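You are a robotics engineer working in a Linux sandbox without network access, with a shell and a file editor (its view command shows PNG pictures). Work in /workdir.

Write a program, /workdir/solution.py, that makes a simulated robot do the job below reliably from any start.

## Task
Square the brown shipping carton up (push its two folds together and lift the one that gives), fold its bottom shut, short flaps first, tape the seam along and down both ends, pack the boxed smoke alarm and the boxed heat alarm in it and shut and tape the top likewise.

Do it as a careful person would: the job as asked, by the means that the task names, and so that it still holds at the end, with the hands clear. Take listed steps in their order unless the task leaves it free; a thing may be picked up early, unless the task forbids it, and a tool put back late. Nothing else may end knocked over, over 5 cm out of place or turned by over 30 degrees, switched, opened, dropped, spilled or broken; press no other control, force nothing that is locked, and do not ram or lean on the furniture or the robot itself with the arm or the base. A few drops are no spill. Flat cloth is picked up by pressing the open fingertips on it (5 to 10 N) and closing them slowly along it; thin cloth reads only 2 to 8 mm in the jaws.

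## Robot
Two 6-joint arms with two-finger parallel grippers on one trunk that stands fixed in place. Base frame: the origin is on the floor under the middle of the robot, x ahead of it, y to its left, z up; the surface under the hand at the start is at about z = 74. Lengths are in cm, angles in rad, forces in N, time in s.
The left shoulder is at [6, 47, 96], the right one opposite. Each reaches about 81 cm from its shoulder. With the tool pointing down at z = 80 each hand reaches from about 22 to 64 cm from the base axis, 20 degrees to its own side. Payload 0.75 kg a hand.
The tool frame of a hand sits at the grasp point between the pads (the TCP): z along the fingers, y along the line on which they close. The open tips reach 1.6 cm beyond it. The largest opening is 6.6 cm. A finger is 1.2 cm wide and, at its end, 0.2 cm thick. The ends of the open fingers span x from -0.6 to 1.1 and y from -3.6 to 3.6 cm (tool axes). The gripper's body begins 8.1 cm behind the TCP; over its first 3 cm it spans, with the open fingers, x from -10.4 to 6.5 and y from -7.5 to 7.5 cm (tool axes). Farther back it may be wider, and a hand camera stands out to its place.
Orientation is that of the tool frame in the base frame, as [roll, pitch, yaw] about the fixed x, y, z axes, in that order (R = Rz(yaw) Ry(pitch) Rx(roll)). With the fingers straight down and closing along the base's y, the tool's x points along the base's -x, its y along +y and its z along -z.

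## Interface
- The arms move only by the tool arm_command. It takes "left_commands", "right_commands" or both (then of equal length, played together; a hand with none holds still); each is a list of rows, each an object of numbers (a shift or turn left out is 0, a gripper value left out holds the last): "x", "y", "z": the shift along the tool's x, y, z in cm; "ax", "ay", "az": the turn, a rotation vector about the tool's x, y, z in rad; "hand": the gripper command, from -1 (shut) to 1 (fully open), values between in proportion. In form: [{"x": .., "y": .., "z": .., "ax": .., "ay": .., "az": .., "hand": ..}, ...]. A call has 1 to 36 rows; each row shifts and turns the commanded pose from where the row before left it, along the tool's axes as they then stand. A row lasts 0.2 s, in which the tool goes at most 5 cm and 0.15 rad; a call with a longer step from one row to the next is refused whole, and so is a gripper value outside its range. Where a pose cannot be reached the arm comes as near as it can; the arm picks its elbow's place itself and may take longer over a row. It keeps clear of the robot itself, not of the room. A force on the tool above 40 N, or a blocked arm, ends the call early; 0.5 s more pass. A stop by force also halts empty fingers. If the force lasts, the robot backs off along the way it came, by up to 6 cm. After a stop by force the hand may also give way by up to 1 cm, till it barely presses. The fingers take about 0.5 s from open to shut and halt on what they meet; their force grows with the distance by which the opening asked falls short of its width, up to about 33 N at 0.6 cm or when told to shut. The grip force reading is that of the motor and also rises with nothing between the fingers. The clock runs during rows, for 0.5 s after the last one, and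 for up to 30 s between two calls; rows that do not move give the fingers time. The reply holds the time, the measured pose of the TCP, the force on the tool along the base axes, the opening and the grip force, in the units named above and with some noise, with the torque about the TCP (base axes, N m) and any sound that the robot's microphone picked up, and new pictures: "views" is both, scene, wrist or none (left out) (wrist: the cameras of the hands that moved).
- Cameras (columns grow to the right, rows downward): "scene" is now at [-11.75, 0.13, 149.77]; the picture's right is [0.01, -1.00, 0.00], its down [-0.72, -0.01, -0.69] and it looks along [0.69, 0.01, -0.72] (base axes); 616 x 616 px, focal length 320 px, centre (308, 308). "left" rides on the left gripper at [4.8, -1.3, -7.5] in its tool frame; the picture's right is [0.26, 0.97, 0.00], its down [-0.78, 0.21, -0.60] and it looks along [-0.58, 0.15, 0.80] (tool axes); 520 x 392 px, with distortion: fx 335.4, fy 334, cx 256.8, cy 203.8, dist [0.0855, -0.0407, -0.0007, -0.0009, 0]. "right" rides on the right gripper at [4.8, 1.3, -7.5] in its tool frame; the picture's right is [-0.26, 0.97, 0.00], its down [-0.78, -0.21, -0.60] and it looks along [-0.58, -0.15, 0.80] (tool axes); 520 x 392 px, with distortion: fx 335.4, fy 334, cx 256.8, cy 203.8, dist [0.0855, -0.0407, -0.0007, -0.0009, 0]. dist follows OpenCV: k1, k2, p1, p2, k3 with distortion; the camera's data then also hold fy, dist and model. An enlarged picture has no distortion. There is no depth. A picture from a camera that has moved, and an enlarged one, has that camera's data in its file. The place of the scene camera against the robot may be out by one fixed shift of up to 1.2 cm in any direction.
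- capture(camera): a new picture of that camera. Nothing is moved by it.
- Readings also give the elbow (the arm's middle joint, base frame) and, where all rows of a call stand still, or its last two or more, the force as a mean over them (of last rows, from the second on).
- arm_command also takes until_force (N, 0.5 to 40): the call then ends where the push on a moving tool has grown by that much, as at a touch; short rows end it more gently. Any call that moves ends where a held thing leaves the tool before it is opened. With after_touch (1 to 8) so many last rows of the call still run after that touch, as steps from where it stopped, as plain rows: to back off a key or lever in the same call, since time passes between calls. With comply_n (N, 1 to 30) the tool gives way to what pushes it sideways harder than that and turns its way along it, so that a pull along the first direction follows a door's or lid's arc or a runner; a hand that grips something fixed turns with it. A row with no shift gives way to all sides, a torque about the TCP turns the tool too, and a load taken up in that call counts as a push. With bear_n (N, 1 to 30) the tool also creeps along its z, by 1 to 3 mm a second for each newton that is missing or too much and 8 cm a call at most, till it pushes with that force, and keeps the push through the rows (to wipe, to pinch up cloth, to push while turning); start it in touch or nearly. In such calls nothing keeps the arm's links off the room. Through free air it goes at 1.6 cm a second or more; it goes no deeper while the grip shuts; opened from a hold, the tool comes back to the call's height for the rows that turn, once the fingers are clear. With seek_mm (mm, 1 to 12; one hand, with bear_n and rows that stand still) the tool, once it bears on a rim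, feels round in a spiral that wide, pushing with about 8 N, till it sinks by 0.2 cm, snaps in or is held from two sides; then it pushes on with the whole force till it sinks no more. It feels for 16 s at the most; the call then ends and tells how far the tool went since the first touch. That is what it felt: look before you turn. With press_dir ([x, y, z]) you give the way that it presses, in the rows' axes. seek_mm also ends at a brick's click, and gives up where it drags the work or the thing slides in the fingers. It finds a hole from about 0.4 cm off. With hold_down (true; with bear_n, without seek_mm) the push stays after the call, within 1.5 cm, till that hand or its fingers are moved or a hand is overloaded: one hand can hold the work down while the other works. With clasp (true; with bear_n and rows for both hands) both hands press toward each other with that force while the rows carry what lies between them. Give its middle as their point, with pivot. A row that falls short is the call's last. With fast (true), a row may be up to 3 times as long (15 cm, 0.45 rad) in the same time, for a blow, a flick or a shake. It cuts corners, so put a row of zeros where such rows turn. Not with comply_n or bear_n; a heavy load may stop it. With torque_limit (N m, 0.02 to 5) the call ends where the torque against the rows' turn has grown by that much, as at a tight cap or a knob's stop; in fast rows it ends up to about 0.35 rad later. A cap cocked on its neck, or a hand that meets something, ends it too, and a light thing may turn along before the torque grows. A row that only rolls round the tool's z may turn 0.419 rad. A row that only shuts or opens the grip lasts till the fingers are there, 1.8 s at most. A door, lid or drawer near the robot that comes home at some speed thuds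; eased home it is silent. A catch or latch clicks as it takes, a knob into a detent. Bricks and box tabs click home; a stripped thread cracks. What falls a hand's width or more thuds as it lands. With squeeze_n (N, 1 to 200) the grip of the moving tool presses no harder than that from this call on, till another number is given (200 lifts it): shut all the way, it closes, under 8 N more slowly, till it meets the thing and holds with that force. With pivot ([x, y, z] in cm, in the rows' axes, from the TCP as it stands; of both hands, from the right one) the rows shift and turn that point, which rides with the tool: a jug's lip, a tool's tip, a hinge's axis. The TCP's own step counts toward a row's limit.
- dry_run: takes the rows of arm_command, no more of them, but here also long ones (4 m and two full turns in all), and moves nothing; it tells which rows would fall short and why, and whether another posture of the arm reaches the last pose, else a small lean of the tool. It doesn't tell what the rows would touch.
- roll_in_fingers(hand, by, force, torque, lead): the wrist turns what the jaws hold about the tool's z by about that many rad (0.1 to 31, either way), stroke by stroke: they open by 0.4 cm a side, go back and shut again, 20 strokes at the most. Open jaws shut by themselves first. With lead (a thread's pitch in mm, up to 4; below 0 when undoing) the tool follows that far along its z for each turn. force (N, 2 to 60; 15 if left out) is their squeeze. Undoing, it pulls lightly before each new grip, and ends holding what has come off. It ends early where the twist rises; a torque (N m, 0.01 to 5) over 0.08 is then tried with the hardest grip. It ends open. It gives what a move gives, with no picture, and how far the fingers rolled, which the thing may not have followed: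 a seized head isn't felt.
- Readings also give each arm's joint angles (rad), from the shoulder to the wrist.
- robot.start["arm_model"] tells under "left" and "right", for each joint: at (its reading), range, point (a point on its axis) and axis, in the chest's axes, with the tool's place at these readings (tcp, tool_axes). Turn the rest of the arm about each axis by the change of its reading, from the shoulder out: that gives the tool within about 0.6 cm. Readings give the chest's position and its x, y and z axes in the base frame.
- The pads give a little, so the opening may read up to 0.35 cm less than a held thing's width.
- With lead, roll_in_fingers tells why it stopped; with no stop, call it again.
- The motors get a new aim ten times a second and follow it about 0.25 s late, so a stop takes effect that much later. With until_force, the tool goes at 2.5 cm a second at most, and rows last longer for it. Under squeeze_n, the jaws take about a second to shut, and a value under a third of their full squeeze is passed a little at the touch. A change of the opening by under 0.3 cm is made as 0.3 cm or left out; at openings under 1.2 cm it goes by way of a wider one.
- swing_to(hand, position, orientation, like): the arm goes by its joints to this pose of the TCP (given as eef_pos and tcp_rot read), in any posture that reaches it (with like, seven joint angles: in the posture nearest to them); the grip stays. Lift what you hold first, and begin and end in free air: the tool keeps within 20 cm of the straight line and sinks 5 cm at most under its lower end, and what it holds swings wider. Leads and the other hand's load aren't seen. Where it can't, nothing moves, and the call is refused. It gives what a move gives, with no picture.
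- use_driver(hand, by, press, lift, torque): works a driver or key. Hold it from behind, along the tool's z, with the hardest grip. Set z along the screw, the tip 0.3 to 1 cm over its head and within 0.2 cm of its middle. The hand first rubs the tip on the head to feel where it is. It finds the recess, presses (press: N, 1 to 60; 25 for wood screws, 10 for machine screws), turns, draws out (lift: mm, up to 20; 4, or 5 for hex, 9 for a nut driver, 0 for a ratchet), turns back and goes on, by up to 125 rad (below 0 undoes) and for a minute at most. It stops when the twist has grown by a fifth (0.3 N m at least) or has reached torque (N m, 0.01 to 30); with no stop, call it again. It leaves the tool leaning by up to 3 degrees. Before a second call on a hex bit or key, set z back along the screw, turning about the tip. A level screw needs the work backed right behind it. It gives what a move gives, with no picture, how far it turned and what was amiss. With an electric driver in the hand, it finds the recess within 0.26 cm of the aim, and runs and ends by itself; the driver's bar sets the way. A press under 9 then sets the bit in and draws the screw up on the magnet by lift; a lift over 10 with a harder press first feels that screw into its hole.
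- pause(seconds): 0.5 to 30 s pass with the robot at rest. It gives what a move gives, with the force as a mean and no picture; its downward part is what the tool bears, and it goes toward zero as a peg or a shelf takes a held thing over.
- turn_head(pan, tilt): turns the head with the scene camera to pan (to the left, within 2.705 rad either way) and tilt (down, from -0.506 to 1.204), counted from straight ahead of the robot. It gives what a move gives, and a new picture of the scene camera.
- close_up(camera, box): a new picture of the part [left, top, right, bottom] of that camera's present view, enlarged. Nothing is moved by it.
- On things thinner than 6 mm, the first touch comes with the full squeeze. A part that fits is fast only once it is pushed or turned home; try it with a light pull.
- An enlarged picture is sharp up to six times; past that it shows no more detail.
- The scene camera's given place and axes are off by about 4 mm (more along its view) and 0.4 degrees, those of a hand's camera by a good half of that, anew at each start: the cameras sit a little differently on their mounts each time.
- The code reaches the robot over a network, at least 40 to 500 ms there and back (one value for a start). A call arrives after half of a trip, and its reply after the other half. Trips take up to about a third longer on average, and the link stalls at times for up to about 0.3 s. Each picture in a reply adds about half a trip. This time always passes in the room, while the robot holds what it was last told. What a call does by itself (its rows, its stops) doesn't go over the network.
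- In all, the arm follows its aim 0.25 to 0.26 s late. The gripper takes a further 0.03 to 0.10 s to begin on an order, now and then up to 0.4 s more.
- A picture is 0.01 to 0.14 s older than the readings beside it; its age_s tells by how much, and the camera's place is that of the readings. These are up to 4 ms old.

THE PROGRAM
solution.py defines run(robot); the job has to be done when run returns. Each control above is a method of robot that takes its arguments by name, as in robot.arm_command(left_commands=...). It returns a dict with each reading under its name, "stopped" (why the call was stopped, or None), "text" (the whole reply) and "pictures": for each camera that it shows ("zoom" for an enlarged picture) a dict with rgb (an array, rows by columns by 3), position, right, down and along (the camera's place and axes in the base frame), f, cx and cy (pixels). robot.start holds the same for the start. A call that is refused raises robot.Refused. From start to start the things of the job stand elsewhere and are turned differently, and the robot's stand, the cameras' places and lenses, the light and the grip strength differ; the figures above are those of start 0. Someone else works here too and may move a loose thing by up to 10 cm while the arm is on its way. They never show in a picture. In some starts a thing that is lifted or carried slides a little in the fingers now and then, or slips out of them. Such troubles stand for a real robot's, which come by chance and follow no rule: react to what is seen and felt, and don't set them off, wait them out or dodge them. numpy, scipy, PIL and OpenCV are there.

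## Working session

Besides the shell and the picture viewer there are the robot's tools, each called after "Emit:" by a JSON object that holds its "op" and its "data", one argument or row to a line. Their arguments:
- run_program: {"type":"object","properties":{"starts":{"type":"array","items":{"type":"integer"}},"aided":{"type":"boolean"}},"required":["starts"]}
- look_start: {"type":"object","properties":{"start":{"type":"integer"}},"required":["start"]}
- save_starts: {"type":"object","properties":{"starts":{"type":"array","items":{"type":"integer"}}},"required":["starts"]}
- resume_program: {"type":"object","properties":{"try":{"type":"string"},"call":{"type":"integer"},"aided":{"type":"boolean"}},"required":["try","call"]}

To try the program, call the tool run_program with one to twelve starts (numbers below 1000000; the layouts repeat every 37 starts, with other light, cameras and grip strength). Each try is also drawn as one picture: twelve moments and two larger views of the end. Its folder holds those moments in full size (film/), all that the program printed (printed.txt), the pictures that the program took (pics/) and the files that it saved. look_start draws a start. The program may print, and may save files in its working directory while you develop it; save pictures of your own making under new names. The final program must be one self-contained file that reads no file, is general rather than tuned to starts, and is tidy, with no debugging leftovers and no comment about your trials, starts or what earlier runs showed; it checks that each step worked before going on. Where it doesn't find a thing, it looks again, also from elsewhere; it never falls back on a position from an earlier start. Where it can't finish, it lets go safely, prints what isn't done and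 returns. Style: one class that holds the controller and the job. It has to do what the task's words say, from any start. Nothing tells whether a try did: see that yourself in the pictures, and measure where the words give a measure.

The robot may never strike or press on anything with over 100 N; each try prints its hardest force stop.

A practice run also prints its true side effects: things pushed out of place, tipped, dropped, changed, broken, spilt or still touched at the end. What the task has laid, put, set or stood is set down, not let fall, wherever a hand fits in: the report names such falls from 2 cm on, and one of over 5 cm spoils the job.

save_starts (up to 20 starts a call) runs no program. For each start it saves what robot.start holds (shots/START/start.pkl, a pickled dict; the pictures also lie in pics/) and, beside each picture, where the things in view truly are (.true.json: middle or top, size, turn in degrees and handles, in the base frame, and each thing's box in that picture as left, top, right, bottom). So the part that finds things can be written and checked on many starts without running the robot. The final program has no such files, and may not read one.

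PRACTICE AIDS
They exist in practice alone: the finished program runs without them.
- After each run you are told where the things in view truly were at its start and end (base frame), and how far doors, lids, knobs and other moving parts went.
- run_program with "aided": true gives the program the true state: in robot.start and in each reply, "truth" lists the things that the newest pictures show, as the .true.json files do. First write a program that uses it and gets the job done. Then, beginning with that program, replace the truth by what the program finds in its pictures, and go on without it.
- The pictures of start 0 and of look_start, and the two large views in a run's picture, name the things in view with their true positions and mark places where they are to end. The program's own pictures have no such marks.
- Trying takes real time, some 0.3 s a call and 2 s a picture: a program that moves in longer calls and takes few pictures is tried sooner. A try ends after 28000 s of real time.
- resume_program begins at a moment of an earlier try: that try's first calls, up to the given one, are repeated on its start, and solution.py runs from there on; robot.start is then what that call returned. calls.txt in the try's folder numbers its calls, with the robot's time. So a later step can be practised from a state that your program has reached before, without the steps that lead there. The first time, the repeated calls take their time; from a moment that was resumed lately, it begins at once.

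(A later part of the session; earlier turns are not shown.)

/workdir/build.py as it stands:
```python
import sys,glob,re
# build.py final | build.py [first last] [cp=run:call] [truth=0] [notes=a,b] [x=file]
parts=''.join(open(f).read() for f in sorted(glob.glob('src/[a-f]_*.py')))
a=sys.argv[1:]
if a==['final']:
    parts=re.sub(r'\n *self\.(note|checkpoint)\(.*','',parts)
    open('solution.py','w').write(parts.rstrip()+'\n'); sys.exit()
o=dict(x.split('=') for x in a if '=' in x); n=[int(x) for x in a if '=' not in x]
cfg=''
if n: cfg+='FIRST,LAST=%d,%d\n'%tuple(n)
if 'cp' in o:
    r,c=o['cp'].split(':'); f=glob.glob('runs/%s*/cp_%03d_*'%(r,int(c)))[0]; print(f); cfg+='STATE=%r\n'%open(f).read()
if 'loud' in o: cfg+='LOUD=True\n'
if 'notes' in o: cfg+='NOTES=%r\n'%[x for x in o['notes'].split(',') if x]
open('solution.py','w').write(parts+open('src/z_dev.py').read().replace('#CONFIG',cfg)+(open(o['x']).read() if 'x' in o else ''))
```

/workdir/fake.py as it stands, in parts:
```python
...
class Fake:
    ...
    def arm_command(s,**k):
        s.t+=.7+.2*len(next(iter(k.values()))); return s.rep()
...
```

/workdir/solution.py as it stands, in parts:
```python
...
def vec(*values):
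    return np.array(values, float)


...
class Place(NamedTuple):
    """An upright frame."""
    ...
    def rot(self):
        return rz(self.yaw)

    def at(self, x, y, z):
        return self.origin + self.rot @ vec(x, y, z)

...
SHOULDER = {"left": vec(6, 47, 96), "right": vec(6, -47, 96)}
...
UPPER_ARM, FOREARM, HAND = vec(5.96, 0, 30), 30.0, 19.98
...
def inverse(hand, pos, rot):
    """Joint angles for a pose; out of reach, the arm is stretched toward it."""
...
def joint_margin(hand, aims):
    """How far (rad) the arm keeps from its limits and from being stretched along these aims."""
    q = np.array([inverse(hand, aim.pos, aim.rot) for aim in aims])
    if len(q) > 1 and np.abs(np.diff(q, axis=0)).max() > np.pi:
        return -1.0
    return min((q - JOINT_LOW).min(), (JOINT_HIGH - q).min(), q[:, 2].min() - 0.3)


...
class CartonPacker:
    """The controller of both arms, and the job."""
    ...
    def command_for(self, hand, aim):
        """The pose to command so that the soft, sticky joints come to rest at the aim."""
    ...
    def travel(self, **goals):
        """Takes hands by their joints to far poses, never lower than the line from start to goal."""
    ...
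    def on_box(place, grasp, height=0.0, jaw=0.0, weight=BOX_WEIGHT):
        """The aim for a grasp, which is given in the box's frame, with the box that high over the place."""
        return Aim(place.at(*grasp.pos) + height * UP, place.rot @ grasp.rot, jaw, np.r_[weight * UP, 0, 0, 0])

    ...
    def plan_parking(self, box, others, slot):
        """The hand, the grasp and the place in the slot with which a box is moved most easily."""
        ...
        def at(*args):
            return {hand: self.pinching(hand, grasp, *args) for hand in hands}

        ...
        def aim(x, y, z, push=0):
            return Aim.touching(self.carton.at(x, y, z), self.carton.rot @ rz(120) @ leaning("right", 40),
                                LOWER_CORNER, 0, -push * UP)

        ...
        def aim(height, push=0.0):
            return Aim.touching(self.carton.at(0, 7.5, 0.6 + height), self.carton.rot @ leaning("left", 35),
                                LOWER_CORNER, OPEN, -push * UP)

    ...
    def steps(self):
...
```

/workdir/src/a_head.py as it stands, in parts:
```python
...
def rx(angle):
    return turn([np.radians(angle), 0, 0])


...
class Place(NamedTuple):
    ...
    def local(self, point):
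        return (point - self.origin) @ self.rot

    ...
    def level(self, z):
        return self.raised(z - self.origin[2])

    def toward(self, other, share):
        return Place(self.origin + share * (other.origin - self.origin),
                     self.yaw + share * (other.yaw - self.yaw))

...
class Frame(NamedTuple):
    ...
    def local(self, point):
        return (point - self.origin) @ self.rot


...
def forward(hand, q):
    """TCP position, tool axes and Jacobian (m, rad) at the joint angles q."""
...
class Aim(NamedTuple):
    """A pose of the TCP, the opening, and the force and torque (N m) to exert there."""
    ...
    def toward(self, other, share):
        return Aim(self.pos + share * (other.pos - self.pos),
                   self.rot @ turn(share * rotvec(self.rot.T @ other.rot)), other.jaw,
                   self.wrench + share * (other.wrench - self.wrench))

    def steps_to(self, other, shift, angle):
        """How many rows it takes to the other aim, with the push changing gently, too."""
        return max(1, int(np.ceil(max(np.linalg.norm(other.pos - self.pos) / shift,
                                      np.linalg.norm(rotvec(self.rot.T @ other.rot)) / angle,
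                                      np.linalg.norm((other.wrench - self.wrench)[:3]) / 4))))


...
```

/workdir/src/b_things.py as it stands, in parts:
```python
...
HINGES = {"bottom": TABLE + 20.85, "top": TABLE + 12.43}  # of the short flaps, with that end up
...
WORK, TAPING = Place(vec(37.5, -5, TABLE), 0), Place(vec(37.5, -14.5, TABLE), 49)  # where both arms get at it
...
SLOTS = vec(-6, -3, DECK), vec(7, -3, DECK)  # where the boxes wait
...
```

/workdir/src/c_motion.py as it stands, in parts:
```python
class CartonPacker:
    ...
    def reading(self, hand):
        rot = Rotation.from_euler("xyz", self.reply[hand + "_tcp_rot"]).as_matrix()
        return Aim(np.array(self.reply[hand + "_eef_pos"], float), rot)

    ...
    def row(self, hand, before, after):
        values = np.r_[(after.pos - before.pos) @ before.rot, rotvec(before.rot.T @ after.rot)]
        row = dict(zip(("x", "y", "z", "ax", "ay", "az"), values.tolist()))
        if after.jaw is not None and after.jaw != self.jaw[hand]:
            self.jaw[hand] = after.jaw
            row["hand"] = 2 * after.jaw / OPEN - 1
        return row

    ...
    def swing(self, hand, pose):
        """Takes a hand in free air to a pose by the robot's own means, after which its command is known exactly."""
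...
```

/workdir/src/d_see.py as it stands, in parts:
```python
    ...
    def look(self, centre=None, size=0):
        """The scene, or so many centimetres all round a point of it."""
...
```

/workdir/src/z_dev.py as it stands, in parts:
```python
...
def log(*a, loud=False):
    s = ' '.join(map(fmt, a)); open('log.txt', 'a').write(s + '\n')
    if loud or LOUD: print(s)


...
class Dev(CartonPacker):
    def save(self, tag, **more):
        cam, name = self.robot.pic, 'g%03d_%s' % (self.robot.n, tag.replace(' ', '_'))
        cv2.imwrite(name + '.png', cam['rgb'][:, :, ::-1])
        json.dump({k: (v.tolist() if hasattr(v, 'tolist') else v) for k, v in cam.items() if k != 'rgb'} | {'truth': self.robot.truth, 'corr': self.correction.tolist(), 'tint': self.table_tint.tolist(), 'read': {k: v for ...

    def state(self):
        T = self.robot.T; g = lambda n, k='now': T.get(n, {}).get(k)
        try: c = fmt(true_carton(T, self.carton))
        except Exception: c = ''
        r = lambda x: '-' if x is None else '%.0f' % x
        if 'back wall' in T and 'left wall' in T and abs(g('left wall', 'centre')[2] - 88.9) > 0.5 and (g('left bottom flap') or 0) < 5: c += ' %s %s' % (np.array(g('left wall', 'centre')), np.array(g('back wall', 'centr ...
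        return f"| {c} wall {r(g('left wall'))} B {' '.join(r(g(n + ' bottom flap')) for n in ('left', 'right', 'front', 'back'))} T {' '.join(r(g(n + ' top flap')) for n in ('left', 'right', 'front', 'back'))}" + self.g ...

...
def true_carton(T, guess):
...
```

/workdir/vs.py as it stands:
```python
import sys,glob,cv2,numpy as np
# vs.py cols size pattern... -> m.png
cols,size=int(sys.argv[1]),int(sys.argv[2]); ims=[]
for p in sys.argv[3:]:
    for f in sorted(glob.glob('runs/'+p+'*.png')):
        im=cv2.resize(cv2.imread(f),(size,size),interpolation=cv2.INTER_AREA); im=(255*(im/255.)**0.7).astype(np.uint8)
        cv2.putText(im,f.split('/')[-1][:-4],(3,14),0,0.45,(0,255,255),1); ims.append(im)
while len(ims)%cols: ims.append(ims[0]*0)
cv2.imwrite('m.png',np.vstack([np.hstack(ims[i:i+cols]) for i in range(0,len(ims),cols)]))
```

View /workdir/runs/165_start167/film.png

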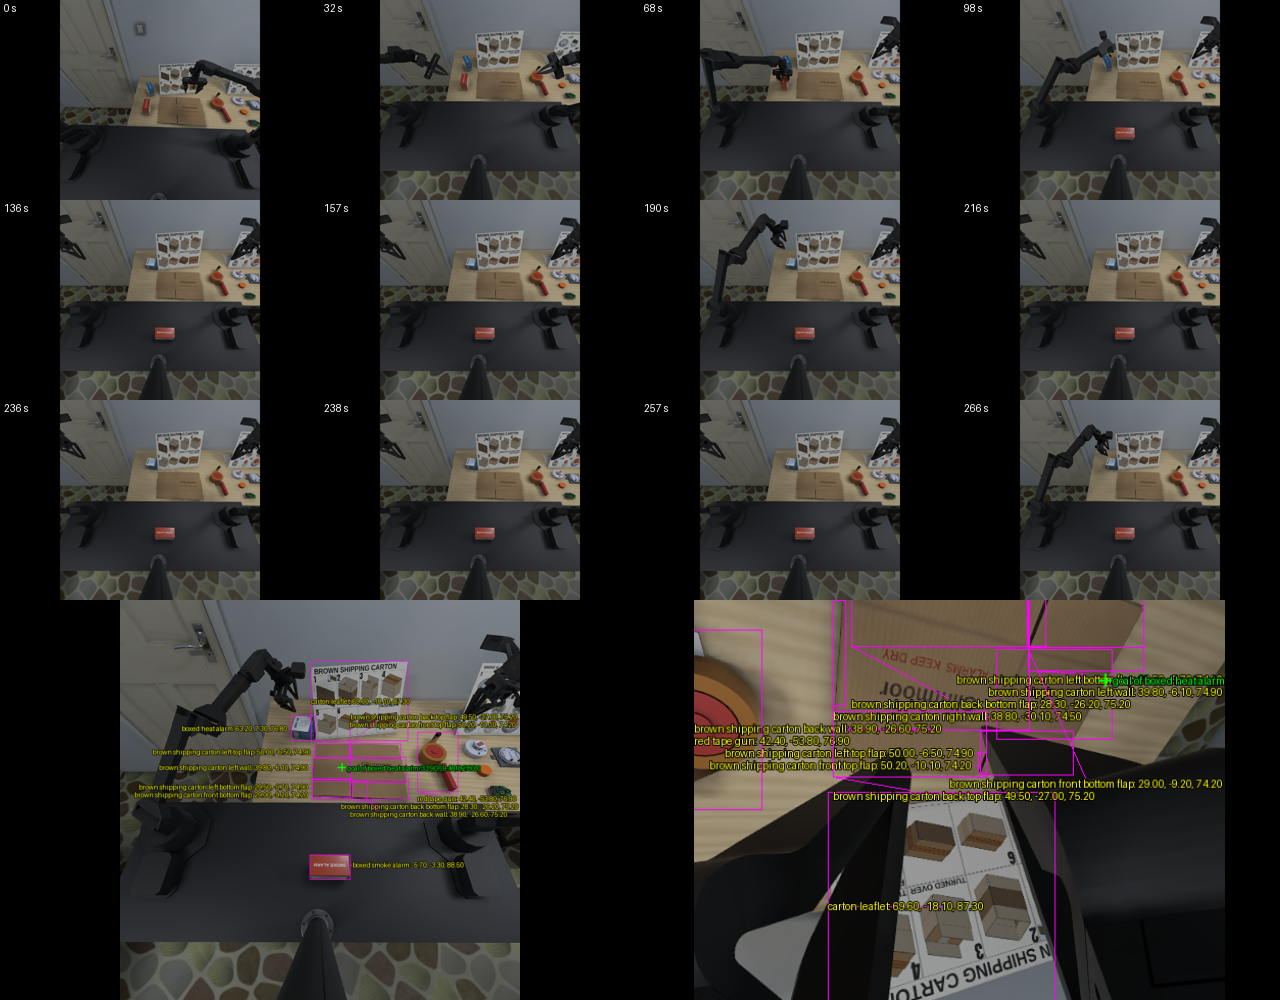

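```bash
cd /workdir && cat fake.py | head -40; sed -n '/TEXT 69/p' runs/165_start167/log.txt; cat src/b_things.py; cat > q1.py <<'E'
import numpy as np, solution as S
from solution import *
np.set_printoptions(precision=2, suppress=True, linewidth=170)
class R:
    start = dict(left_tcp_rot=[3.14,0,3.14], right_tcp_rot=[3.14,0,3.14], left_eef_pos=[30,60,100], right_eef_pos=[30,-60,100])
j = CartonPacker(R)
box = Place(vec(60.3,12,74),23); oth=[Place(vec(-5.9,-3.1,83.3),89)]
hand, grasp, place = j.plan_parking(box, oth, SLOTS[0] if SLOTS[0][0]>0 else SLOTS[1])
print(hand, grasp, place)
box = Place(box.at(-0.39,-0.15,0), 26.25)
for h in (0,6,9,12.3,14):
    a = j.on_box(box, grasp, h); print(h, inverse(hand,a.pos,a.rot), joint_margin(hand,[a]))
j.aim[hand] = j.on_box(box, grasp, 12.3)
def play(steps):
    for a in steps[hand]:
        c = j.command_for(hand, a); w = c.pos - HAND*c.rot[:,2]-SHOULDER[hand]
        print(a.pos, inverse(hand,a.pos,a.rot), inverse(hand,c.pos,c.rot)[2], np.linalg.norm(w))
j.play = play
j.travel(**{hand: j.on_box(place, grasp, 3)})
E
python3 q1.py
```

```text
# kinematic stand-in: runs the dev program without physics, reports joint margins and clearances
import sys; exec(open('solution.py').read())
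from maps import things
V=len(sys.argv)<3
class Fake:
    Refused=RuntimeError
    def __init__(s):
        s.p={'left':Aim(vec(32,72,105),DOWN),'right':Aim(vec(32,-15,106),DOWN)}; s.w={h:6.6 for h in SIDE}; s.t=0; s.start=s.rep(); s.log=[]
    def rep(s):
        r={'text':'','stopped':None,'time':s.t}
        for h in SIDE:
            a=job.aim[h] if 'job' in globals() and s.t>5 and False else s.p[h]
            r|={h+'_eef_pos':a.pos,h+'_tcp_rot':Rotation.from_matrix(a.rot).as_euler('xyz'),h+'_gripper_width':s.w[h]}
        return r
    def swing_to(s,hand,position,orientation,like): s.p[hand]=Aim(vec(*position),Rotation.from_euler('xyz',orientation).as_matrix()); return s.rep()
    def pause(s,**k): return s.rep()
    def turn_head(s,**k): return s.rep()
    def arm_command(s,**k):
        s.t+=.7+.2*len(next(iter(k.values()))); return s.rep()
class J(Dev):
    def calibrate(s): pass
    def note(s,*a): pass
    def checkpoint(s,t): s.flush(); s.tag=t
    def flush(s):
        if getattr(s,'st',None) and (V or min(s.st[k][0] for k in s.st if k[0]=='m')<.2): print('%-32s t=%4.0f n=%3d'%(s.tag,s.reply['time'],s.robot.n),' '.join('%s=%.2f@%s'%(k,v[0],v[1]) for k,v in s.st.items() if v[0]<(.3 if k[0]=='m' else 5)))
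        s.st={}
    def measured(s,h): return Aim(*s.aim[h][:2]) if h in s.aim else super().measured(h)
    def holds_box(s,h):
        return True
    def touch_down(s,*h): pass
    def holds_gun(s): return True
    def roll(s,*legs,**k):
        super().roll(*legs,**k); a,h,t=legs[-1][:3]
        return vec(1.5 if t==-5 and 1.2<h<1.55 else 0,-1 if t==55 and a>13 else 0)
    def set_down(s,hand,place,held):
        super().set_down(hand,place,held); s.B[s.cur]=place
    def take_box(s,name,box,hand,rot): s.cur=name; return super().take_box(name,box,hand,rot)
    def play(s,steps,**o):
        who=[f.name+':%d'%f.lineno for f in traceback.extract_stack()[:-1] if f.name not in('move','move_both','travel','go_home','lift','roll','settle','grip')][-1]
        def rec(k,v):
  TEXT 69 left hand out of reach, approached as far as the arm can: row 2 (row 2: the arm is stretched; short by 1.2 cm 

# ---------------------------------------------------------------------------- the things

TABLE, DECK, DECK_EDGE = 74.0, 83.3, 18.3  # the deck is the plate that carries the arms
DECK_BLOCK = Place(vec(DECK_EDGE - 25, 0, TABLE), 0), vec(50, 140, DECK - TABLE)
ARM_BLOCK = Place(SHOULDER["right"], 0).level(DECK), vec(15, 15, 20)  # the foot of the right arm
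WRIST_ROOM = 21.2, -64.5  # a low right wrist is clear of the robot's body beyond this x, or beyond this y
BOARD = 0.35
LENGTH, WIDTH, HEIGHT, FLAP = 24.0, 17.0, 12.6, 8.6  # of the carton, inside
END, FLANK = LENGTH / 2 + BOARD, WIDTH / 2 + BOARD  # outer faces, from its middle
FLAT = LENGTH + WIDTH
TUBE = HEIGHT + 2 * FLAP - 0.2
AJAR = 11  # the angle to which the short walls spring back once the flat carton has been broken open
HINGES = {"bottom": TABLE + 20.85, "top": TABLE + 12.43}  # of the short flaps, with that end up
CLASPS = {"bottom": (TABLE + TUBE / 2, 0, OPEN), "top": (TABLE + 9.3, -90, 4.4)}  # z, pitch and opening of the hands
WORK, TAPING = Place(vec(37.5, -5, TABLE), 0), Place(vec(37.5, -14.5, TABLE), 49)  # where both arms get at it
BOX, BAND = vec(10.4, 5.2, 10.4), 2.2  # the narrow faces are coloured, and a band at the top of the broad ones
SLOTS = vec(-6, -3, DECK), vec(7, -3, DECK)  # where the boxes wait
TIPPING = (3.4, 2.6), (2.5, 6.5), (1.5, 9.7), (1.5, 8.5), (-1, 8.3)  # the way of the fingers that stand a fallen box up
BOX_WEIGHT, GUN_WEIGHT = 1.7, 4.0
BOXES = {"smoke alarm": "red", "heat alarm": "blue"}

# The gun's frame: x from the handle to the roller, z along the roller; it travels toward -y.
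GUN_MIDDLE, GUN_ROLLER = vec(0, 0, 2.9), vec(14.3, -5.15, 2.95)
ROLLER, TAIL = 1.05, -4.7  # its radius, and its height at the ends of a strip
HANDLE = 2.2  # as the jaws read it
HANDLE_DIP = 0.7  # by which its end lies lower when the gun is upside down
GUN_TIP, GUN_SPAN = 15.3, 28.3  # its x, and its distance from where the end of the handle is gripped
GUN_GIVE = 0.2  # cm by which the roller yields to each newton, unseen by the joints
GUN_DRIFT = 0.018  # cm by which it strays sideways for each centimetre along the seam
GUN_GRASP = Aim(vec(-4.2, -1.69, 2.7), ry(-45) @ DOWN @ rz(180))
GUN_LANE = Place(vec(42, -43, TABLE), 22)  # free table beside the carton, where the gun can do no harm if it falls
GUN_SAG = 8  # by which it turns in the pads, until its handle lies against the palm

TIP = vec(0, 0, 1.6)
UPPER_CORNER, LOWER_CORNER = vec(-0.6, 0, 1.6), vec(0.6, 0, 1.6)  # of a leaning hand's tips


def clearance(points, place, size):
    """Distance of points from a cuboid that stands on `place`."""
    outside = np.abs(place.local(points) - size[2] / 2 * UP) - size / 2
    return (np.linalg.norm(np.maximum(outside, 0), axis=1) + np.minimum(outside.max(axis=1), 0)).min()
left Aim(pos=array([0. , 0. , 8.6]), rot=array([[-0.77,  0.  ,  0.64],
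       [ 0.  ,  1.  ,  0.  ],
       [-0.64,  0.  , -0.77]]), jaw=None, wrench=array([0., 0., 0., 0., 0., 0.])) Place(origin=array([ 7. , -3. , 83.3]), yaw=-90)
0 [-0.77  1.12  0.65  0.71  1.2  -1.43] 0.10207193083773691
6 [-0.77  1.06  0.57  0.68  1.31 -1.34] 0.1632285286460997
9 [-0.77  1.06  0.47  0.66  1.39 -1.27] 0.1647607087955203
12.3 [-0.77  1.14  0.2   0.65  1.54 -1.16] -0.10388681954462334
14 [-0.77  1.11  0.2   0.65  1.56 -1.14] -0.10388681954462334
[58.42  8.95 94.96] [-0.81  1.09  0.28  0.62  1.48 -1.1 ] 0.2650000000000049 60.55036627367884
[56.65  6.24 95.04] [-0.84  1.04  0.37  0.58  1.42 -1.03] 0.36128861313020844 60.379812956944036
[54.63  3.71 95.09] [-0.88  0.99  0.45  0.55  1.36 -0.97] 0.4465271310656703 60.112063027715365
[52.38  1.36 95.14] [-0.92  0.94  0.54  0.51  1.31 -0.91] 0.5317888443054843 59.73503518963231
[49.93 -0.78 95.18] [-0.96  0.9   0.62  0.48  1.25 -0.85] 0.6170734837046571 59.249327617648454
[47.29 -2.7  95.21] [-1.    0.85  0.71  0.44  1.19 -0.79] 0.702380632654303 58.65573960745859
[44.49 -4.37 95.24] [-1.04  0.8   0.79  0.41  1.13 -0.73] 0.7877097500754028 57.95527118888361
[41.57 -5.79 95.26] [-1.08  0.75  0.88  0.37  1.07 -0.67] 0.873060194939208 57.14912214604745
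[38.55 -6.95 95.28] [-1.12  0.7   0.96  0.34  1.01 -0.61] 0.9584312517699657 56.238690436714805
[35.47 -7.84 95.3 ] [-1.16  0.65  1.05  0.3   0.96 -0.55] 1.043822156573692 55.22557001337733
[32.34 -8.46 95.32] [-1.19  0.6   1.14  0.27  0.9  -0.48] 1.1292321226351596 54.111548058739494
[29.21 -8.82 95.33] [-1.23  0.56  1.22  0.23  0.84 -0.42] 1.2146603656343826 52.89860165785754
[26.09 -8.92 95.34] [-1.27  0.51  1.31  0.2   0.78 -0.36] 1.300106127553064 51.588893938059535
[23.03 -8.76 95.33] [-1.31  0.46  1.39  0.16  0.72 -0.3 ] 1.3855686988707154 50.18476971568289
[20.03 -8.34 95.31] [-1.35  0.41  1.48  0.13  0.66 -0.24] 1.4710474385885886 48.6887506954339
[17.14 -7.7  95.28] [-1.39  0.36  1.56  0.09  0.61 -0.18] 1.556541791666651 47.103530273693735
[14.37 -6.82 95.23] [-1.43  0.31  1.65  0.06  0.55 -0.12] 1.6420513035135287 45.4319680013566
[11.74 -5.74 95.15] [-1.47  0.26  1.73  0.02  0.49 -0.06] 1.7275756312308244 43.67708376490106
[ 9.28 -4.46 95.04] [-1.51  0.22  1.82 -0.01  0.43  0.  ] 1.8131145513800495 41.84205174665789
[ 7.  -3.  94.9] [-1.54  0.17  1.9  -0.05  0.37  0.06] 1.8986679641117286 39.930194227192665
```

```bash
cd /workdir && cat > x16.py <<'E'
def custom(job):
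    hand = 'left'
    q = vec(-0.81, 0.9, 1.0, 0.62, 1.48, -1.1)
    job.swing(hand, Aim(*forward(hand, q)[:2]))
    for q2 in (0.7, 0.6, 0.5, 0.45, 0.4, 0.35, 0.3, 0.265, 0.2):
        b = Aim(*forward(hand, vec(-0.81, 1.0, q2, 0.62, 1.48, -1.1))[:2])
        r = job.robot._r.dry_run(left_commands=[job.row(hand, job.commanded[hand], b)])
        print(q2, r['text'][:200].replace('\n', ' | '))
    for q2 in (0.7, 0.6, 0.5, 0.4, 0.3, 0.265, 0.2, 0.265, 0.3, 0.4, 0.5, 0.7):
        b = Aim(*forward(hand, vec(-0.81, 0.9, q2, 0.62, 1.48, -1.1))[:2]); a = job.commanded[hand]
        n = a.steps_to(b, 3, 0.1); P = [a.toward(b, i / n) for i in range(n + 1)]
        r = job.robot._r.arm_command(left_commands=[job.row(hand, u, v) for u, v in zip(P, P[1:])])
        job.commanded[hand] = b; job.reply = r
        print(q2, np.array(r['left_joint angles']) if 'left_joint angles' in r else '', job.reading(hand).pos - b.pos, [l for l in r['text'].split('\n') if 'reach' in l])
E
python3 build.py notes=x x=x16.py
```

```text
(no output)
```

Emit:
{"op": "run_program", "data": {
  "starts": [167],
  "aided": true
}}

```text
start 167: the program ran to its end; ended at 21 s after 22 calls; force stops 0; side effects: none; picture: runs/166_start167/film.png
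truly, at the start (base frame, cm): boxed smoke alarm middle [38.1, 12.5, 79.2], turned 178.0 degrees; brown shipping carton inside top [33.9, -9.4, 82.8], turned -92.0 degrees; boxed heat alarm middle [60.7, 11.9, 79.2], turned 23.0 degrees; brown shipping carton back wall middle [38.9, -26.6, 75.2], turned to 178.0 degrees (shut 90.0, open 0.0); brown shipping carton back bottom flap middle [28.3, -26.2, 75.2], turned to 0.0 degrees (shut 90.0, open 0.0); brown shipping carton back top flap middle [49.5, -27.0, 75.2], turned to 0.0 degrees (shut 90.0, open 0.0); brown shipping carton front bottom flap middle [29.0, -9.2, 74.2], turned to 0.0 degrees (shut 90.0, open 0.0); brown shipping carton left wall middle [39.8, -6.1, 74.9], turned to 2.0 degrees (shut 90.0, open 0.0); brown shipping carton left bottom flap middle [29.5, -5.7, 74.9], turned to 0.0 degrees (shut 90.0, open 0.0); brown shipping carton front top flap middle [50.2, -10.1, 74.2], turned to 0.0 degrees (shut 90.0, open 0.0); brown shipping carton left top flap middle [50.0, -6.5, 74.9], turned to 0.0 degrees (shut 90.0, open 0.0); carton leaflet middle [69.6, -18.1, 87.3], turned -82.0 degrees; red tape gun middle [42.4, -53.8, 76.9], turned 5.0 degrees
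truly, at the end (base frame, cm): boxed smoke alarm middle [38.1, 12.5, 79.2], turned 178.0 degrees; brown shipping carton inside top [33.9, -9.4, 82.8], turned -92.0 degrees; boxed heat alarm middle [60.7, 11.9, 79.2], turned 23.0 degrees; brown shipping carton left top flap middle [50.0, -6.5, 74.9], turned to 0.0 degrees (shut 90.0, open 0.0); brown shipping carton back wall middle [38.9, -26.6, 75.2], turned to 178.0 degrees (shut 90.0, open 0.0); brown shipping carton back bottom flap middle [28.3, -26.2, 75.2], turned to 0.0 degrees (shut 90.0, open 0.0); brown shipping carton front top flap middle [50.2, -10.1, 74.2], turned to 0.0 degrees (shut 90.0, open 0.0); brown shipping carton left wall middle [39.8, -6.1, 74.9], turned to 2.0 degrees (shut 90.0, open 0.0); brown shipping carton back top flap middle [49.5, -27.0, 75.2], turned to 0.0 degrees (shut 90.0, open 0.0); brown shipping carton front bottom flap middle [29.0, -9.2, 74.2], turned to 0.0 degrees (shut 90.0, open 0.0); brown shipping carton left bottom flap middle [29.5, -5.7, 74.9], turned to 0.0 degrees (shut 90.0, open 0.0); carton leaflet middle [69.6, -18.1, 87.3], turned -82.0 degrees; red tape gun middle [42.4, -53.8, 76.9], turned 5.0 degrees
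truly, parts that move: brown shipping carton back wall turns from 90 (shut) to 0 (open) degrees: 178 at the start, 178 to 178 on the way, 178 at the end; brown shipping carton back bottom flap turns from 90 (shut) to 0 (open) degrees: 0 at the start, 0 to 0 on the way, 0 at the end; brown shipping carton back top flap turns from 90 (shut) to 0 (open) degrees: 0 at the start, 0 to 0 on the way, 0 at the end; brown shipping carton front bottom flap turns from 90 (shut) to 0 (open) degrees: 0 at the start, 0 to 0 on the way, 0 at the end; brown shipping carton left wall turns from 90 (shut) to 0 (open) degrees: 2 at the start, 2 to 2 on the way, 2 at the end; brown shipping carton left bottom flap turns from 90 (shut) to 0 (open) degrees: 0 at the start, 0 to 0 on the way, 0 at the end; brown shipping carton front top flap turns from 90 (shut) to 0 (open) degrees: 0 at the start, 0 to 0 on the way, 0 at the end; brown shipping carton left top flap turns from 90 (shut) to 0 (open) degrees: 0 at the start, 0 to 0 on the way, 0 at the end
0.7 every row is in reach
0.6 every row is in reach
0.5 every row is in reach
0.45 every row is in reach
0.4 every row is in reach
0.35 every row is in reach
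0.3 every row is in reach
0.265 every row is in reach
0.2 every row is in reach
0.7 [ 0.81  0.91  0.    0.71 -0.61  1.48  1.1 ] [-0.28  0.14 -1.07] []
0.6 [ 0.81  0.91  0.    0.62 -0.61  1.48  1.09] [-0.24  0.15 -1.25] []
0.5 [ 0.81  0.91  0.    0.55 -0.61  1.47  1.11] [-0.29  0.16 -2.17] []
0.4 [ 0.81  0.9   0.    0.48 -0.61  1.45  1.12] [-0.12  0.   -2.98] []
0.3 [ 0.81  0.89  0.    0.41 -0.61  1.45  1.12] [-0.05 -0.07 -2.81] []
0.265 [ 0.81  0.89  0.    0.35 -0.62  1.45  1.12] [-0.  -0.1 -1.9] []
0.2 [ 0.81  0.89  0.    0.28 -0.62  1.45  1.12] [ 0.09 -0.17 -1.64] []
0.265 [ 0.81  0.9   0.    0.32 -0.62  1.46  1.11] [ 0.13 -0.21 -1.83] []
0.3 [ 0.81  0.9   0.    0.39 -0.62  1.44  1.13] [ 0.09 -0.2  -2.88] []
0.4 [ 0.81  0.9   0.    0.42 -0.61  1.47  1.11] [-0.01 -0.11 -0.91] []
0.5 [ 0.81  0.91  0.    0.54 -0.62  1.47  1.11] [-0.14  0.1  -1.67] []
0.7 [ 0.81  0.91  0.    0.72 -0.62  1.47  1.11] [-0.22  0.15 -1.24] []
```

```bash
cd /workdir && python3 vs.py 4 420 164_start170/pics/243 164_start170/pics/250 164_start170/pics/255 164_start170/pics/262 164_start170/pics/321 164_start170/pics/329 164_start170/pics/335 164_start170/pics/344 164_start170/pics/403 164_start170/pics/415 164_start170/pics/495 164_start170/pics/510; cat x14.py; grep -n close_up runs/164_start170/calls.txt | sed -n '28,60p' | tr '\n' ';'
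```

```text
def custom(job):
    job.robot.n = 304
    for h in SIDE: job.restart_from(h, job.reading(h)); job.jaw[h] = None
    job.carton = TAPING.level(HINGES['bottom'])
    job.note('begin', loud=True)
    job.persist(job.tape,'bottom',tries=3)
    job.note('end', loud=True)
151:151 220.9 s close_up;153:153 221.5 s close_up;156:156 226.8 s close_up;160:160 230.3 s close_up;166:166 253.0 s close_up;172:172 258.9 s close_up;199:199 323.4 s close_up;200:200 323.5 s close_up;203:203 328.4 s close_up;209:209 340.8 s close_up;212:212 346.5 s close_up;215:215 350.3 s close_up;216:216 350.5 s close_up;221:221 363.1 s close_up;227:227 378.0 s close_up;273:273 468.9 s close_up;276:276 474.2 s close_up;282:282 483.5 s close_up;285:285 489.2 s close_up;288:288 493.0 s close_up;289:289 493.2 s close_up;295:295 506.5 s close_up;303:303 522.0 s close_up;343:343 608.1 s close_up;346:346 614.0 s close_up;352:352 623.6 s close_up;355:355 629.3 s close_up;358:358 633.1 s close_up;359:359 633.3 s close_up;365:365 646.5 s close_up;371:371 660.9 s close_up;420:420 756.3 s close_up;421:421 756.5 s close_up;
```

View /workdir/m.png

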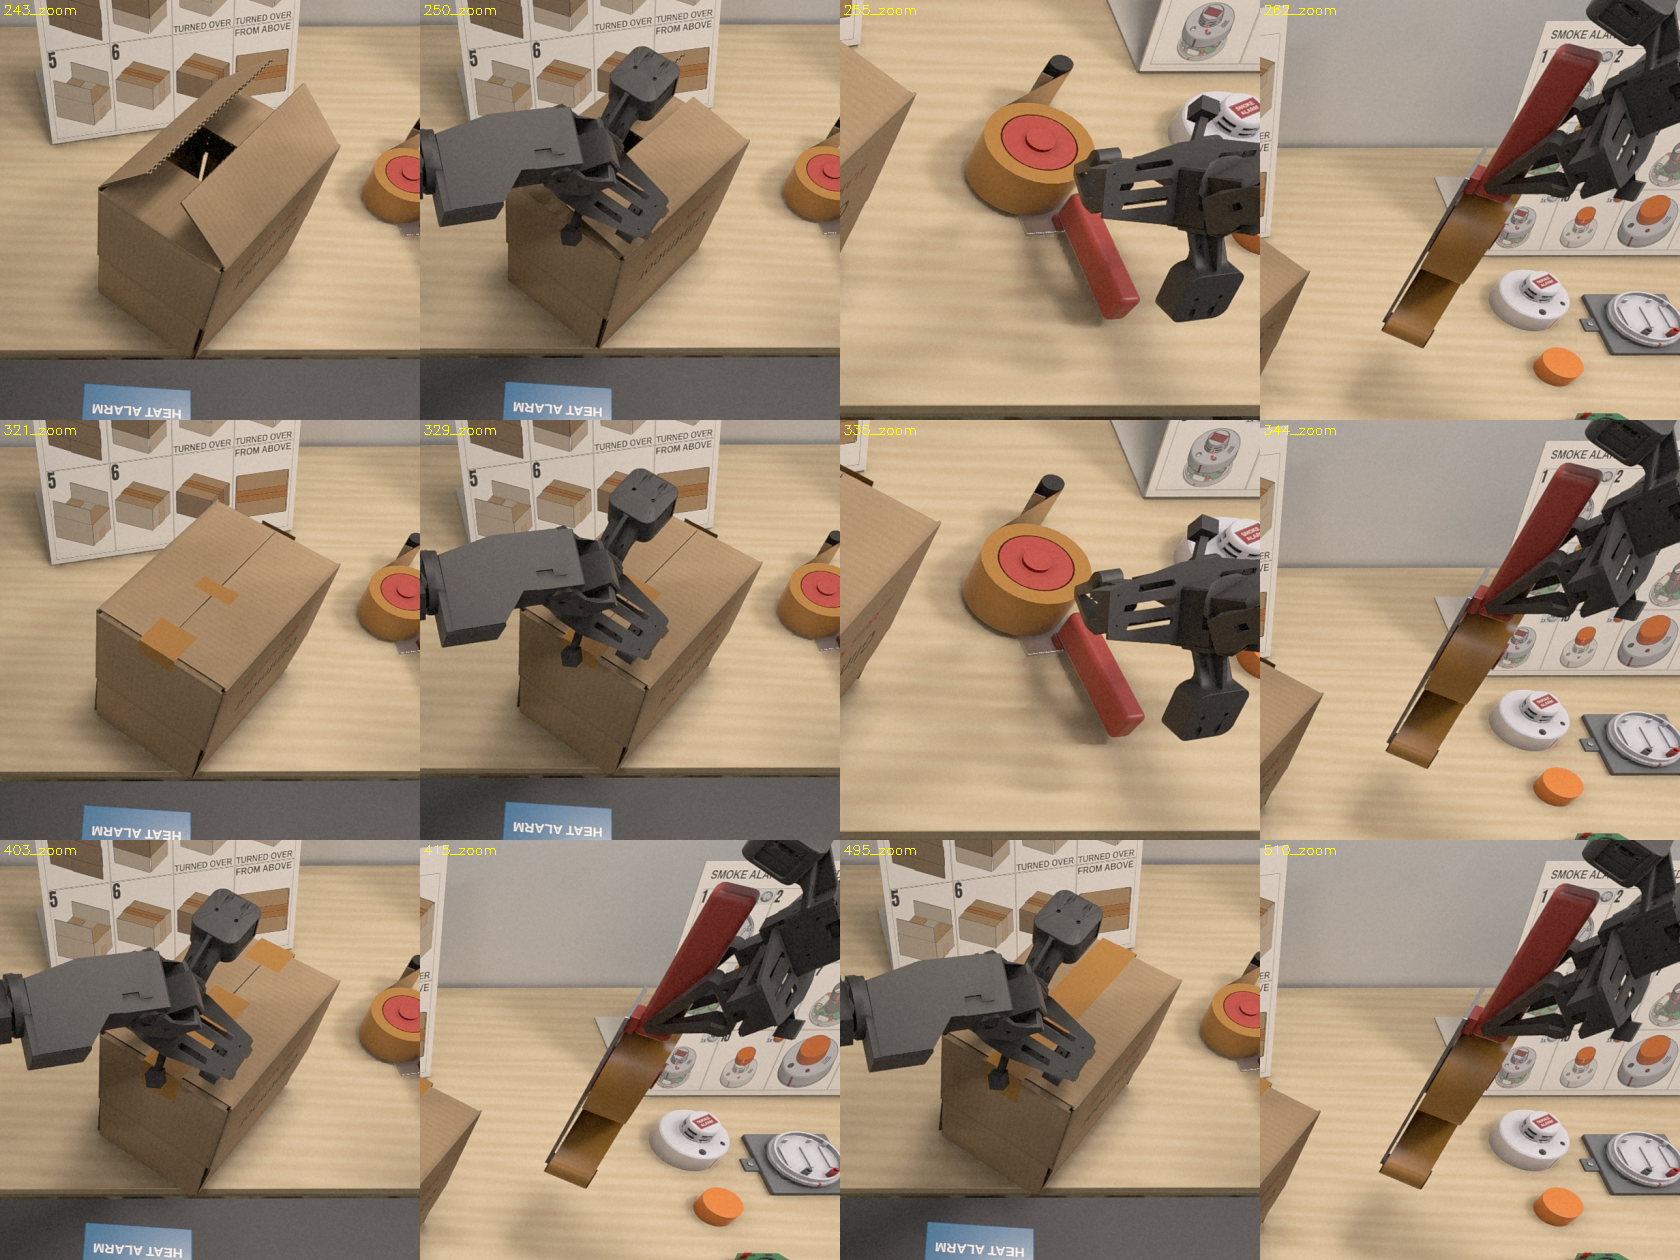

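```bash
cd /workdir && cat src/d_see.py
```

```text
    # ------------------------------------------------------------------------ looking

    def look(self, centre=None, size=0):
        """The scene, or so many centimetres all round a point of it."""
        if centre is None or self.overview is None:
            picture = self.robot.capture(camera="scene")["pictures"]["scene"]
            self.overview = View(picture, self.correction, self.table_tint)
        if centre is None:
            return self.overview
        limit = vec(*self.overview.tint.shape[1::-1])
        half = min(size * self.overview.scale(centre), limit.min() / 2)
        middle = np.clip(self.overview.pixels(centre), half, limit - half)
        box = np.r_[middle - half, middle + half].astype(int).tolist()
        return View(self.robot.close_up(camera="scene", box=box)["pictures"]["zoom"], self.correction, self.table_tint)

    def look_at(self, shape, place, *form):
        points = np.vstack(sum(shape(UP, *form).values(), []))
        low, high = points.min(axis=0), points.max(axis=0)
        return self.look(place.at(*(low + high) / 2), np.linalg.norm(high - low) / 2 + 7)

    def look_from(self, hand):
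        """What the camera of a hand at rest shows."""
        picture = self.robot.close_up(camera=hand, box=HAND_VIEW)["pictures"]["zoom"]
        read, pose = self.reading(hand), self.measured(hand)
        rot = pose.rot @ read.rot.T
        placed = {axis: rot @ picture[axis] for axis in ("right", "down", "along")}
        placed["position"] = pose.pos + rot @ (picture["position"] - read.pos)
        return View({**picture, **placed}, np.zeros(6), self.table_tint)

    def face(self, pan=0.0, tilt=1.1):
        self.reply = self.robot.turn_head(pan=pan, tilt=tilt)
        self.overview = View(self.reply["pictures"]["scene"], self.correction, self.table_tint)

    def edge_on(self, hand, point, lean, forward_lean):
        """Shut fingertips at that point, turned so that the scene camera sees their sharp outline."""
        along = leaning(hand, lean, 0, forward_lean)[:, 2]
        closing = unit(np.cross(along, point - self.overview.position))
        return Aim.touching(point, np.column_stack([np.cross(closing, along), closing, along]), TIP, 0)

    def sight_fingertips(self):
        """Shows the fingertips to the scene camera in many postures; gives the clear sightings."""
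        sightings = []
        for x, spread, z, *leans in POSTURES:
            middle = vec(x, -8, z)
            self.travel(**{hand: self.edge_on(hand, middle + vec(0, side * spread, 0), *leans)
                           for hand, side in SIDE.items()})
            view = self.look(middle, spread + 8)
            for hand in SIDE:
                pixel, match = view.fingertips(self.reading(hand))
                self.note("tip", hand, self.tool_point(hand, TIP), (pixel - view.pixels(self.tool_point(hand, TIP))) / view.scale(middle), match)
                if match > 0.75:
                    sightings.append((hand, self.reading(hand), view, pixel))
        self.go_home(*SIDE)
        return sightings

    def calibrate(self):
        """Learns the table's colour, how the camera sits and how far the joints stand from what they read."""
        self.face()
        tint = self.overview.sample(self.overview.tint, cuboid(range(28, 54), range(-70, 10), [TABLE]))
        tint = tint[tint[:, 2] > 0.6 * np.percentile(tint[:, 2], 60)]
        self.table_tint = np.median(tint[tint[:, 1] < np.percentile(tint[:, 1], 20) + 0.03], axis=0)

        def misses(values):
            self.correction = values[:6] * CAMERA_PLAY
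            self.offset = dict(zip(SIDE, values[6:].reshape(2, 6) * JOINT_PLAY))
            for hand, reading, view, pixel in sightings:
                view.correct(self.correction)
                pose = offset_pose(hand, reading, self.offset[hand])
                tip = pose.pos + pose.rot @ SEEN_TIP
                yield (view.pixels(tip) - pixel) / view.scale(tip)

        def errors(values):
            spreads = np.ravel(list(misses(values))) / 0.12
            return np.r_[spreads / (1 + spreads ** 2 / 4) ** 0.25, values]

        sightings = []
        for _ in range(3):
            self.offset = {hand: np.zeros(6) for hand in SIDE}
            sightings += self.sight_fingertips()
            for limit in (1.0, 0.5, 0.5):
                values = least_squares(errors, np.zeros(18)).x
                sightings = [seen for seen, miss in zip(sightings, list(misses(values))) if np.hypot(*miss) < limit]
            self.note("calibrated", len(sightings), self.correction * np.repeat([1, 57.3], 3), *[57.3 * o for o in self.offset.values()], np.std(list(misses(values))))
            if all(sum(seen[0] == hand for seen in sightings) >= 7 for hand in SIDE):
                self.overview = None
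                return
        raise Trouble("the fingertips were not seen clearly")

    def find(self, name, shape, spots, yaws, forms=((),), guess=None):
        """Looks for a thing where it is expected, then all over, then with the head turned; gives place and form."""
        for gaze in ((), (), (0.35, 0.95), (-0.45, 0.95)):
            if gaze:
                self.face(*gaze)
            guess = guess or self.look().search(shape, spots, yaws, forms)
            *found, share = self.look_at(shape, *guess).fit(shape, *guess) if guess else [0]
            if gaze:
                self.face()
            self.note("seen", name, *found[:1], share, *found[1:])
            if share > 0.3 and found[0].distance(guess[0]) < 5:
                self.seen[name] = (lambda eye: shape(eye, *found[1:])), found[0]
                return found
            guess = None
        raise Trouble(f"the {name} was not found")

    def confirm(self, name):
        """Checks that a thing is where it was found, as far as the hands next to it let that be seen."""
        shape, place = self.seen[name]
        view = self.look_at(shape, place)
        best = view.fit(shape, place)[0]
        (area, share), (best_area, _) = view.cover(shape, place), view.cover(shape, best)
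        self.note("still", place, best, area, best_area, share)
        leeway = 1.2 if name == "carton" else 0.5
        if share < 0.05 or best_area > min(1.1 * area + 1.5, area + 18) and best.distance(place) > leeway:
            raise Trouble(f"the {name} has been moved")

    def find_box(self, name):
        return self.find(name, box_shape(BOXES[name], self.bands[name]), BOX_SPOTS, range(0, 180, 30))[0]

    def find_fallen(self, name):
        """The place of a box or the gun if it looks more as if it had fallen over than as it should."""
        def best(shape):
            guess = self.look().search(shape, spots, range(0, 360, 30), [()])
            return (shape, *self.look_at(shape, *guess).fit(shape, *guess)) if guess else (shape, None, 0)

        if name not in self.astray:
            return None
        if name in BOXES:
            usual, spots = box_shape(BOXES[name], self.bands[name]), BOX_SPOTS
            shapes = [fallen_box_shape(BOXES[name])]
        else:
            usual, spots, shapes = gun_shape, GUN_SPOTS, [flipped_gun_shape, *STANDING_GUNS]
        shape, place, share = max(map(best, shapes), key=lambda found: found[2])
        self.note("fallen", name, shapes.index(shape), place, share, best(usual)[2], loud=True)
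        if share < max(best(usual)[2] + 0.1, 0.2):
            return None
        self.seen[name] = shape, place
        return place

    def find_gun(self):
        return self.find("tape gun", gun_shape, GUN_SPOTS, range(-180, 180, 20))[0]

    def find_tube(self, guess=None):
        """The place of the lying carton, and the angle of its short walls."""
        spots = cuboid(range(24, 60, 4), range(-44, 24, 4), [TABLE])
        tube, angle = self.find("carton", tube_shape, spots, range(-45, 46, 15), [[2], [25], [55], [88]], guess)
        return tube, np.clip(angle, 0, 135)

    def find_carton(self, end, is_open=False):
        """Notes where the carton stands with that end up; gives how far its upper long flaps are bent in."""
        spots = cuboid(range(22, 60, 3), range(-36, 20, 3), [HINGES[end]])
        shape, bend = partial(carton_shape, hinges=HINGES[end]), 0 if is_open else 62
        place = self.carton.level(HINGES[end])
        yaws = place.yaw + np.arange(-45, 46, 15)
        self.carton, bend = self.find("carton", shape, spots, yaws, [[bend]], (place, bend))
        return bend
```

```bash
cd /workdir && sed -n 227,262p runs/164_start170/calls.txt | tr '\n' ';'; echo; sed -n 371,410p runs/164_start170/calls.txt | tr '\n' ';'; cat > x17.py <<'E'
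def custom(job):
    job.carton = TAPING.level(HINGES['bottom'])
    job.look(job.carton.origin, 32); job.save('now')
    t = job.robot.T.get('red tape gun')
    K = true_carton(job.robot.T, job.carton); K = Place(vec(*K.origin[:2], job.carton.origin[2]), K.yaw)
    c, h = K.local(np.array(t['centre'])), K.local(np.array(t['handles'][0]))
    d = (h - c)[1:]; tilt = np.degrees(np.arctan2(d[0], d[1])) - np.degrees(np.arctan2(1.69, 9.38))
    r = c + rx(-tilt) @ vec(0, 5.15, -14.3)
    log(K, 'TRUE %.2f %.2f tilt %.0f X %.2f c %.2f' % (r[1], r[2], tilt, c[0] + (c[0] - h[0]) * 1.52, c[0]), job.state(), job.reply['text'][-200:], loud=True)
E
python3 build.py notes=x x=x17.py; cat lat.py
```

```text
227 378.0 s close_up;228 380.3 s arm_command;229 382.1 s arm_command;230 383.6 s arm_command;231 384.4 s arm_command;232 385.1 s arm_command;233 385.9 s arm_command;234 387.5 s arm_command;235 389.5 s arm_command;236 390.4 s arm_command;237 391.2 s arm_command;238 392.0 s arm_command;239 392.7 s arm_command;240 394.3 s arm_command;241 396.8 s arm_command;242 398.4 s arm_command;243 399.8 s arm_command;244 403.5 s arm_command;245 406.3 s arm_command;246 413.9 s arm_command;247 416.3 s arm_command;248 417.6 s arm_command;249 419.6 s arm_command;250 421.5 s arm_command;251 423.5 s arm_command;252 424.5 s arm_command;253 426.4 s arm_command;254 430.2 s arm_command;255 438.1 s arm_command;256 440.4 s arm_command;257 444.2 s arm_command;258 445.0 s arm_command;259 445.9 s arm_command;260 447.4 s arm_command;261 448.4 s arm_command;262 449.3 s arm_command;
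371 660.9 s close_up;372 663.2 s arm_command;373 665.0 s arm_command;374 666.6 s arm_command;375 667.3 s arm_command;376 668.1 s arm_command;377 669.8 s arm_command;378 671.5 s arm_command;379 672.5 s arm_command;380 673.2 s arm_command;381 674.0 s arm_command;382 675.6 s arm_command;383 678.1 s arm_command;384 679.7 s arm_command;385 681.1 s arm_command;386 684.6 s arm_command;387 687.5 s arm_command;388 695.1 s arm_command;389 697.5 s arm_command;390 698.8 s arm_command;391 699.6 s arm_command;392 700.3 s arm_command;393 702.3 s arm_command;394 703.7 s arm_command;395 704.4 s arm_command;396 705.2 s arm_command;397 706.5 s arm_command;398 707.9 s arm_command;399 708.9 s arm_command;400 712.4 s arm_command;401 714.2 s arm_command;402 717.8 s arm_command;403 719.5 s arm_command;404 727.3 s arm_command;405 729.9 s arm_command;406 733.4 s arm_command;407 734.2 s arm_command;408 735.6 s arm_command;409 736.5 s arm_command;410 737.5 s arm_command;import sys,glob,re
for f in sorted(glob.glob('runs/%s*/log.txt'%sys.argv[1])):
    L=open(f).read().split('\n'); s=''
    for i,l in enumerate(L):
        m=re.search(r'gun held \[(.*?)\] \[(.*?)\]',l)
        if m: g=m[1].split(); s='%s g %s %s %s |'%(f.split('/')[1][4:],g[0],g[2],m[2].split()[1])
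        m=re.match(r'\d+ roll \[(.*?)\] \[(.*?)\](.*)',l)
        t=re.search(r'TRUE (\S+) (\S+) tilt (\S+) X (\S+)',L[i+1]) if m else None
        snd=''.join({'rip':'r','snap':'S'}.get(x.strip(),'') for x in m[3].split(',')) if m else ''
        if t and m[1].split()[2] in ('-5.','35.','50.','65.'): s+=' %+.1f'%float(t[4])+(':%s'%t[2] if m[1].split()[2]=='65.' or float(m[1].split()[1])==-4.7 else '')+snd[:1]*(len(snd)>0)
        elif m and 'S' in snd: s+=' '+snd
        if re.match(r'\d+ (retry|taped)',l): print(s,'|',l[4:50]); s=''
```

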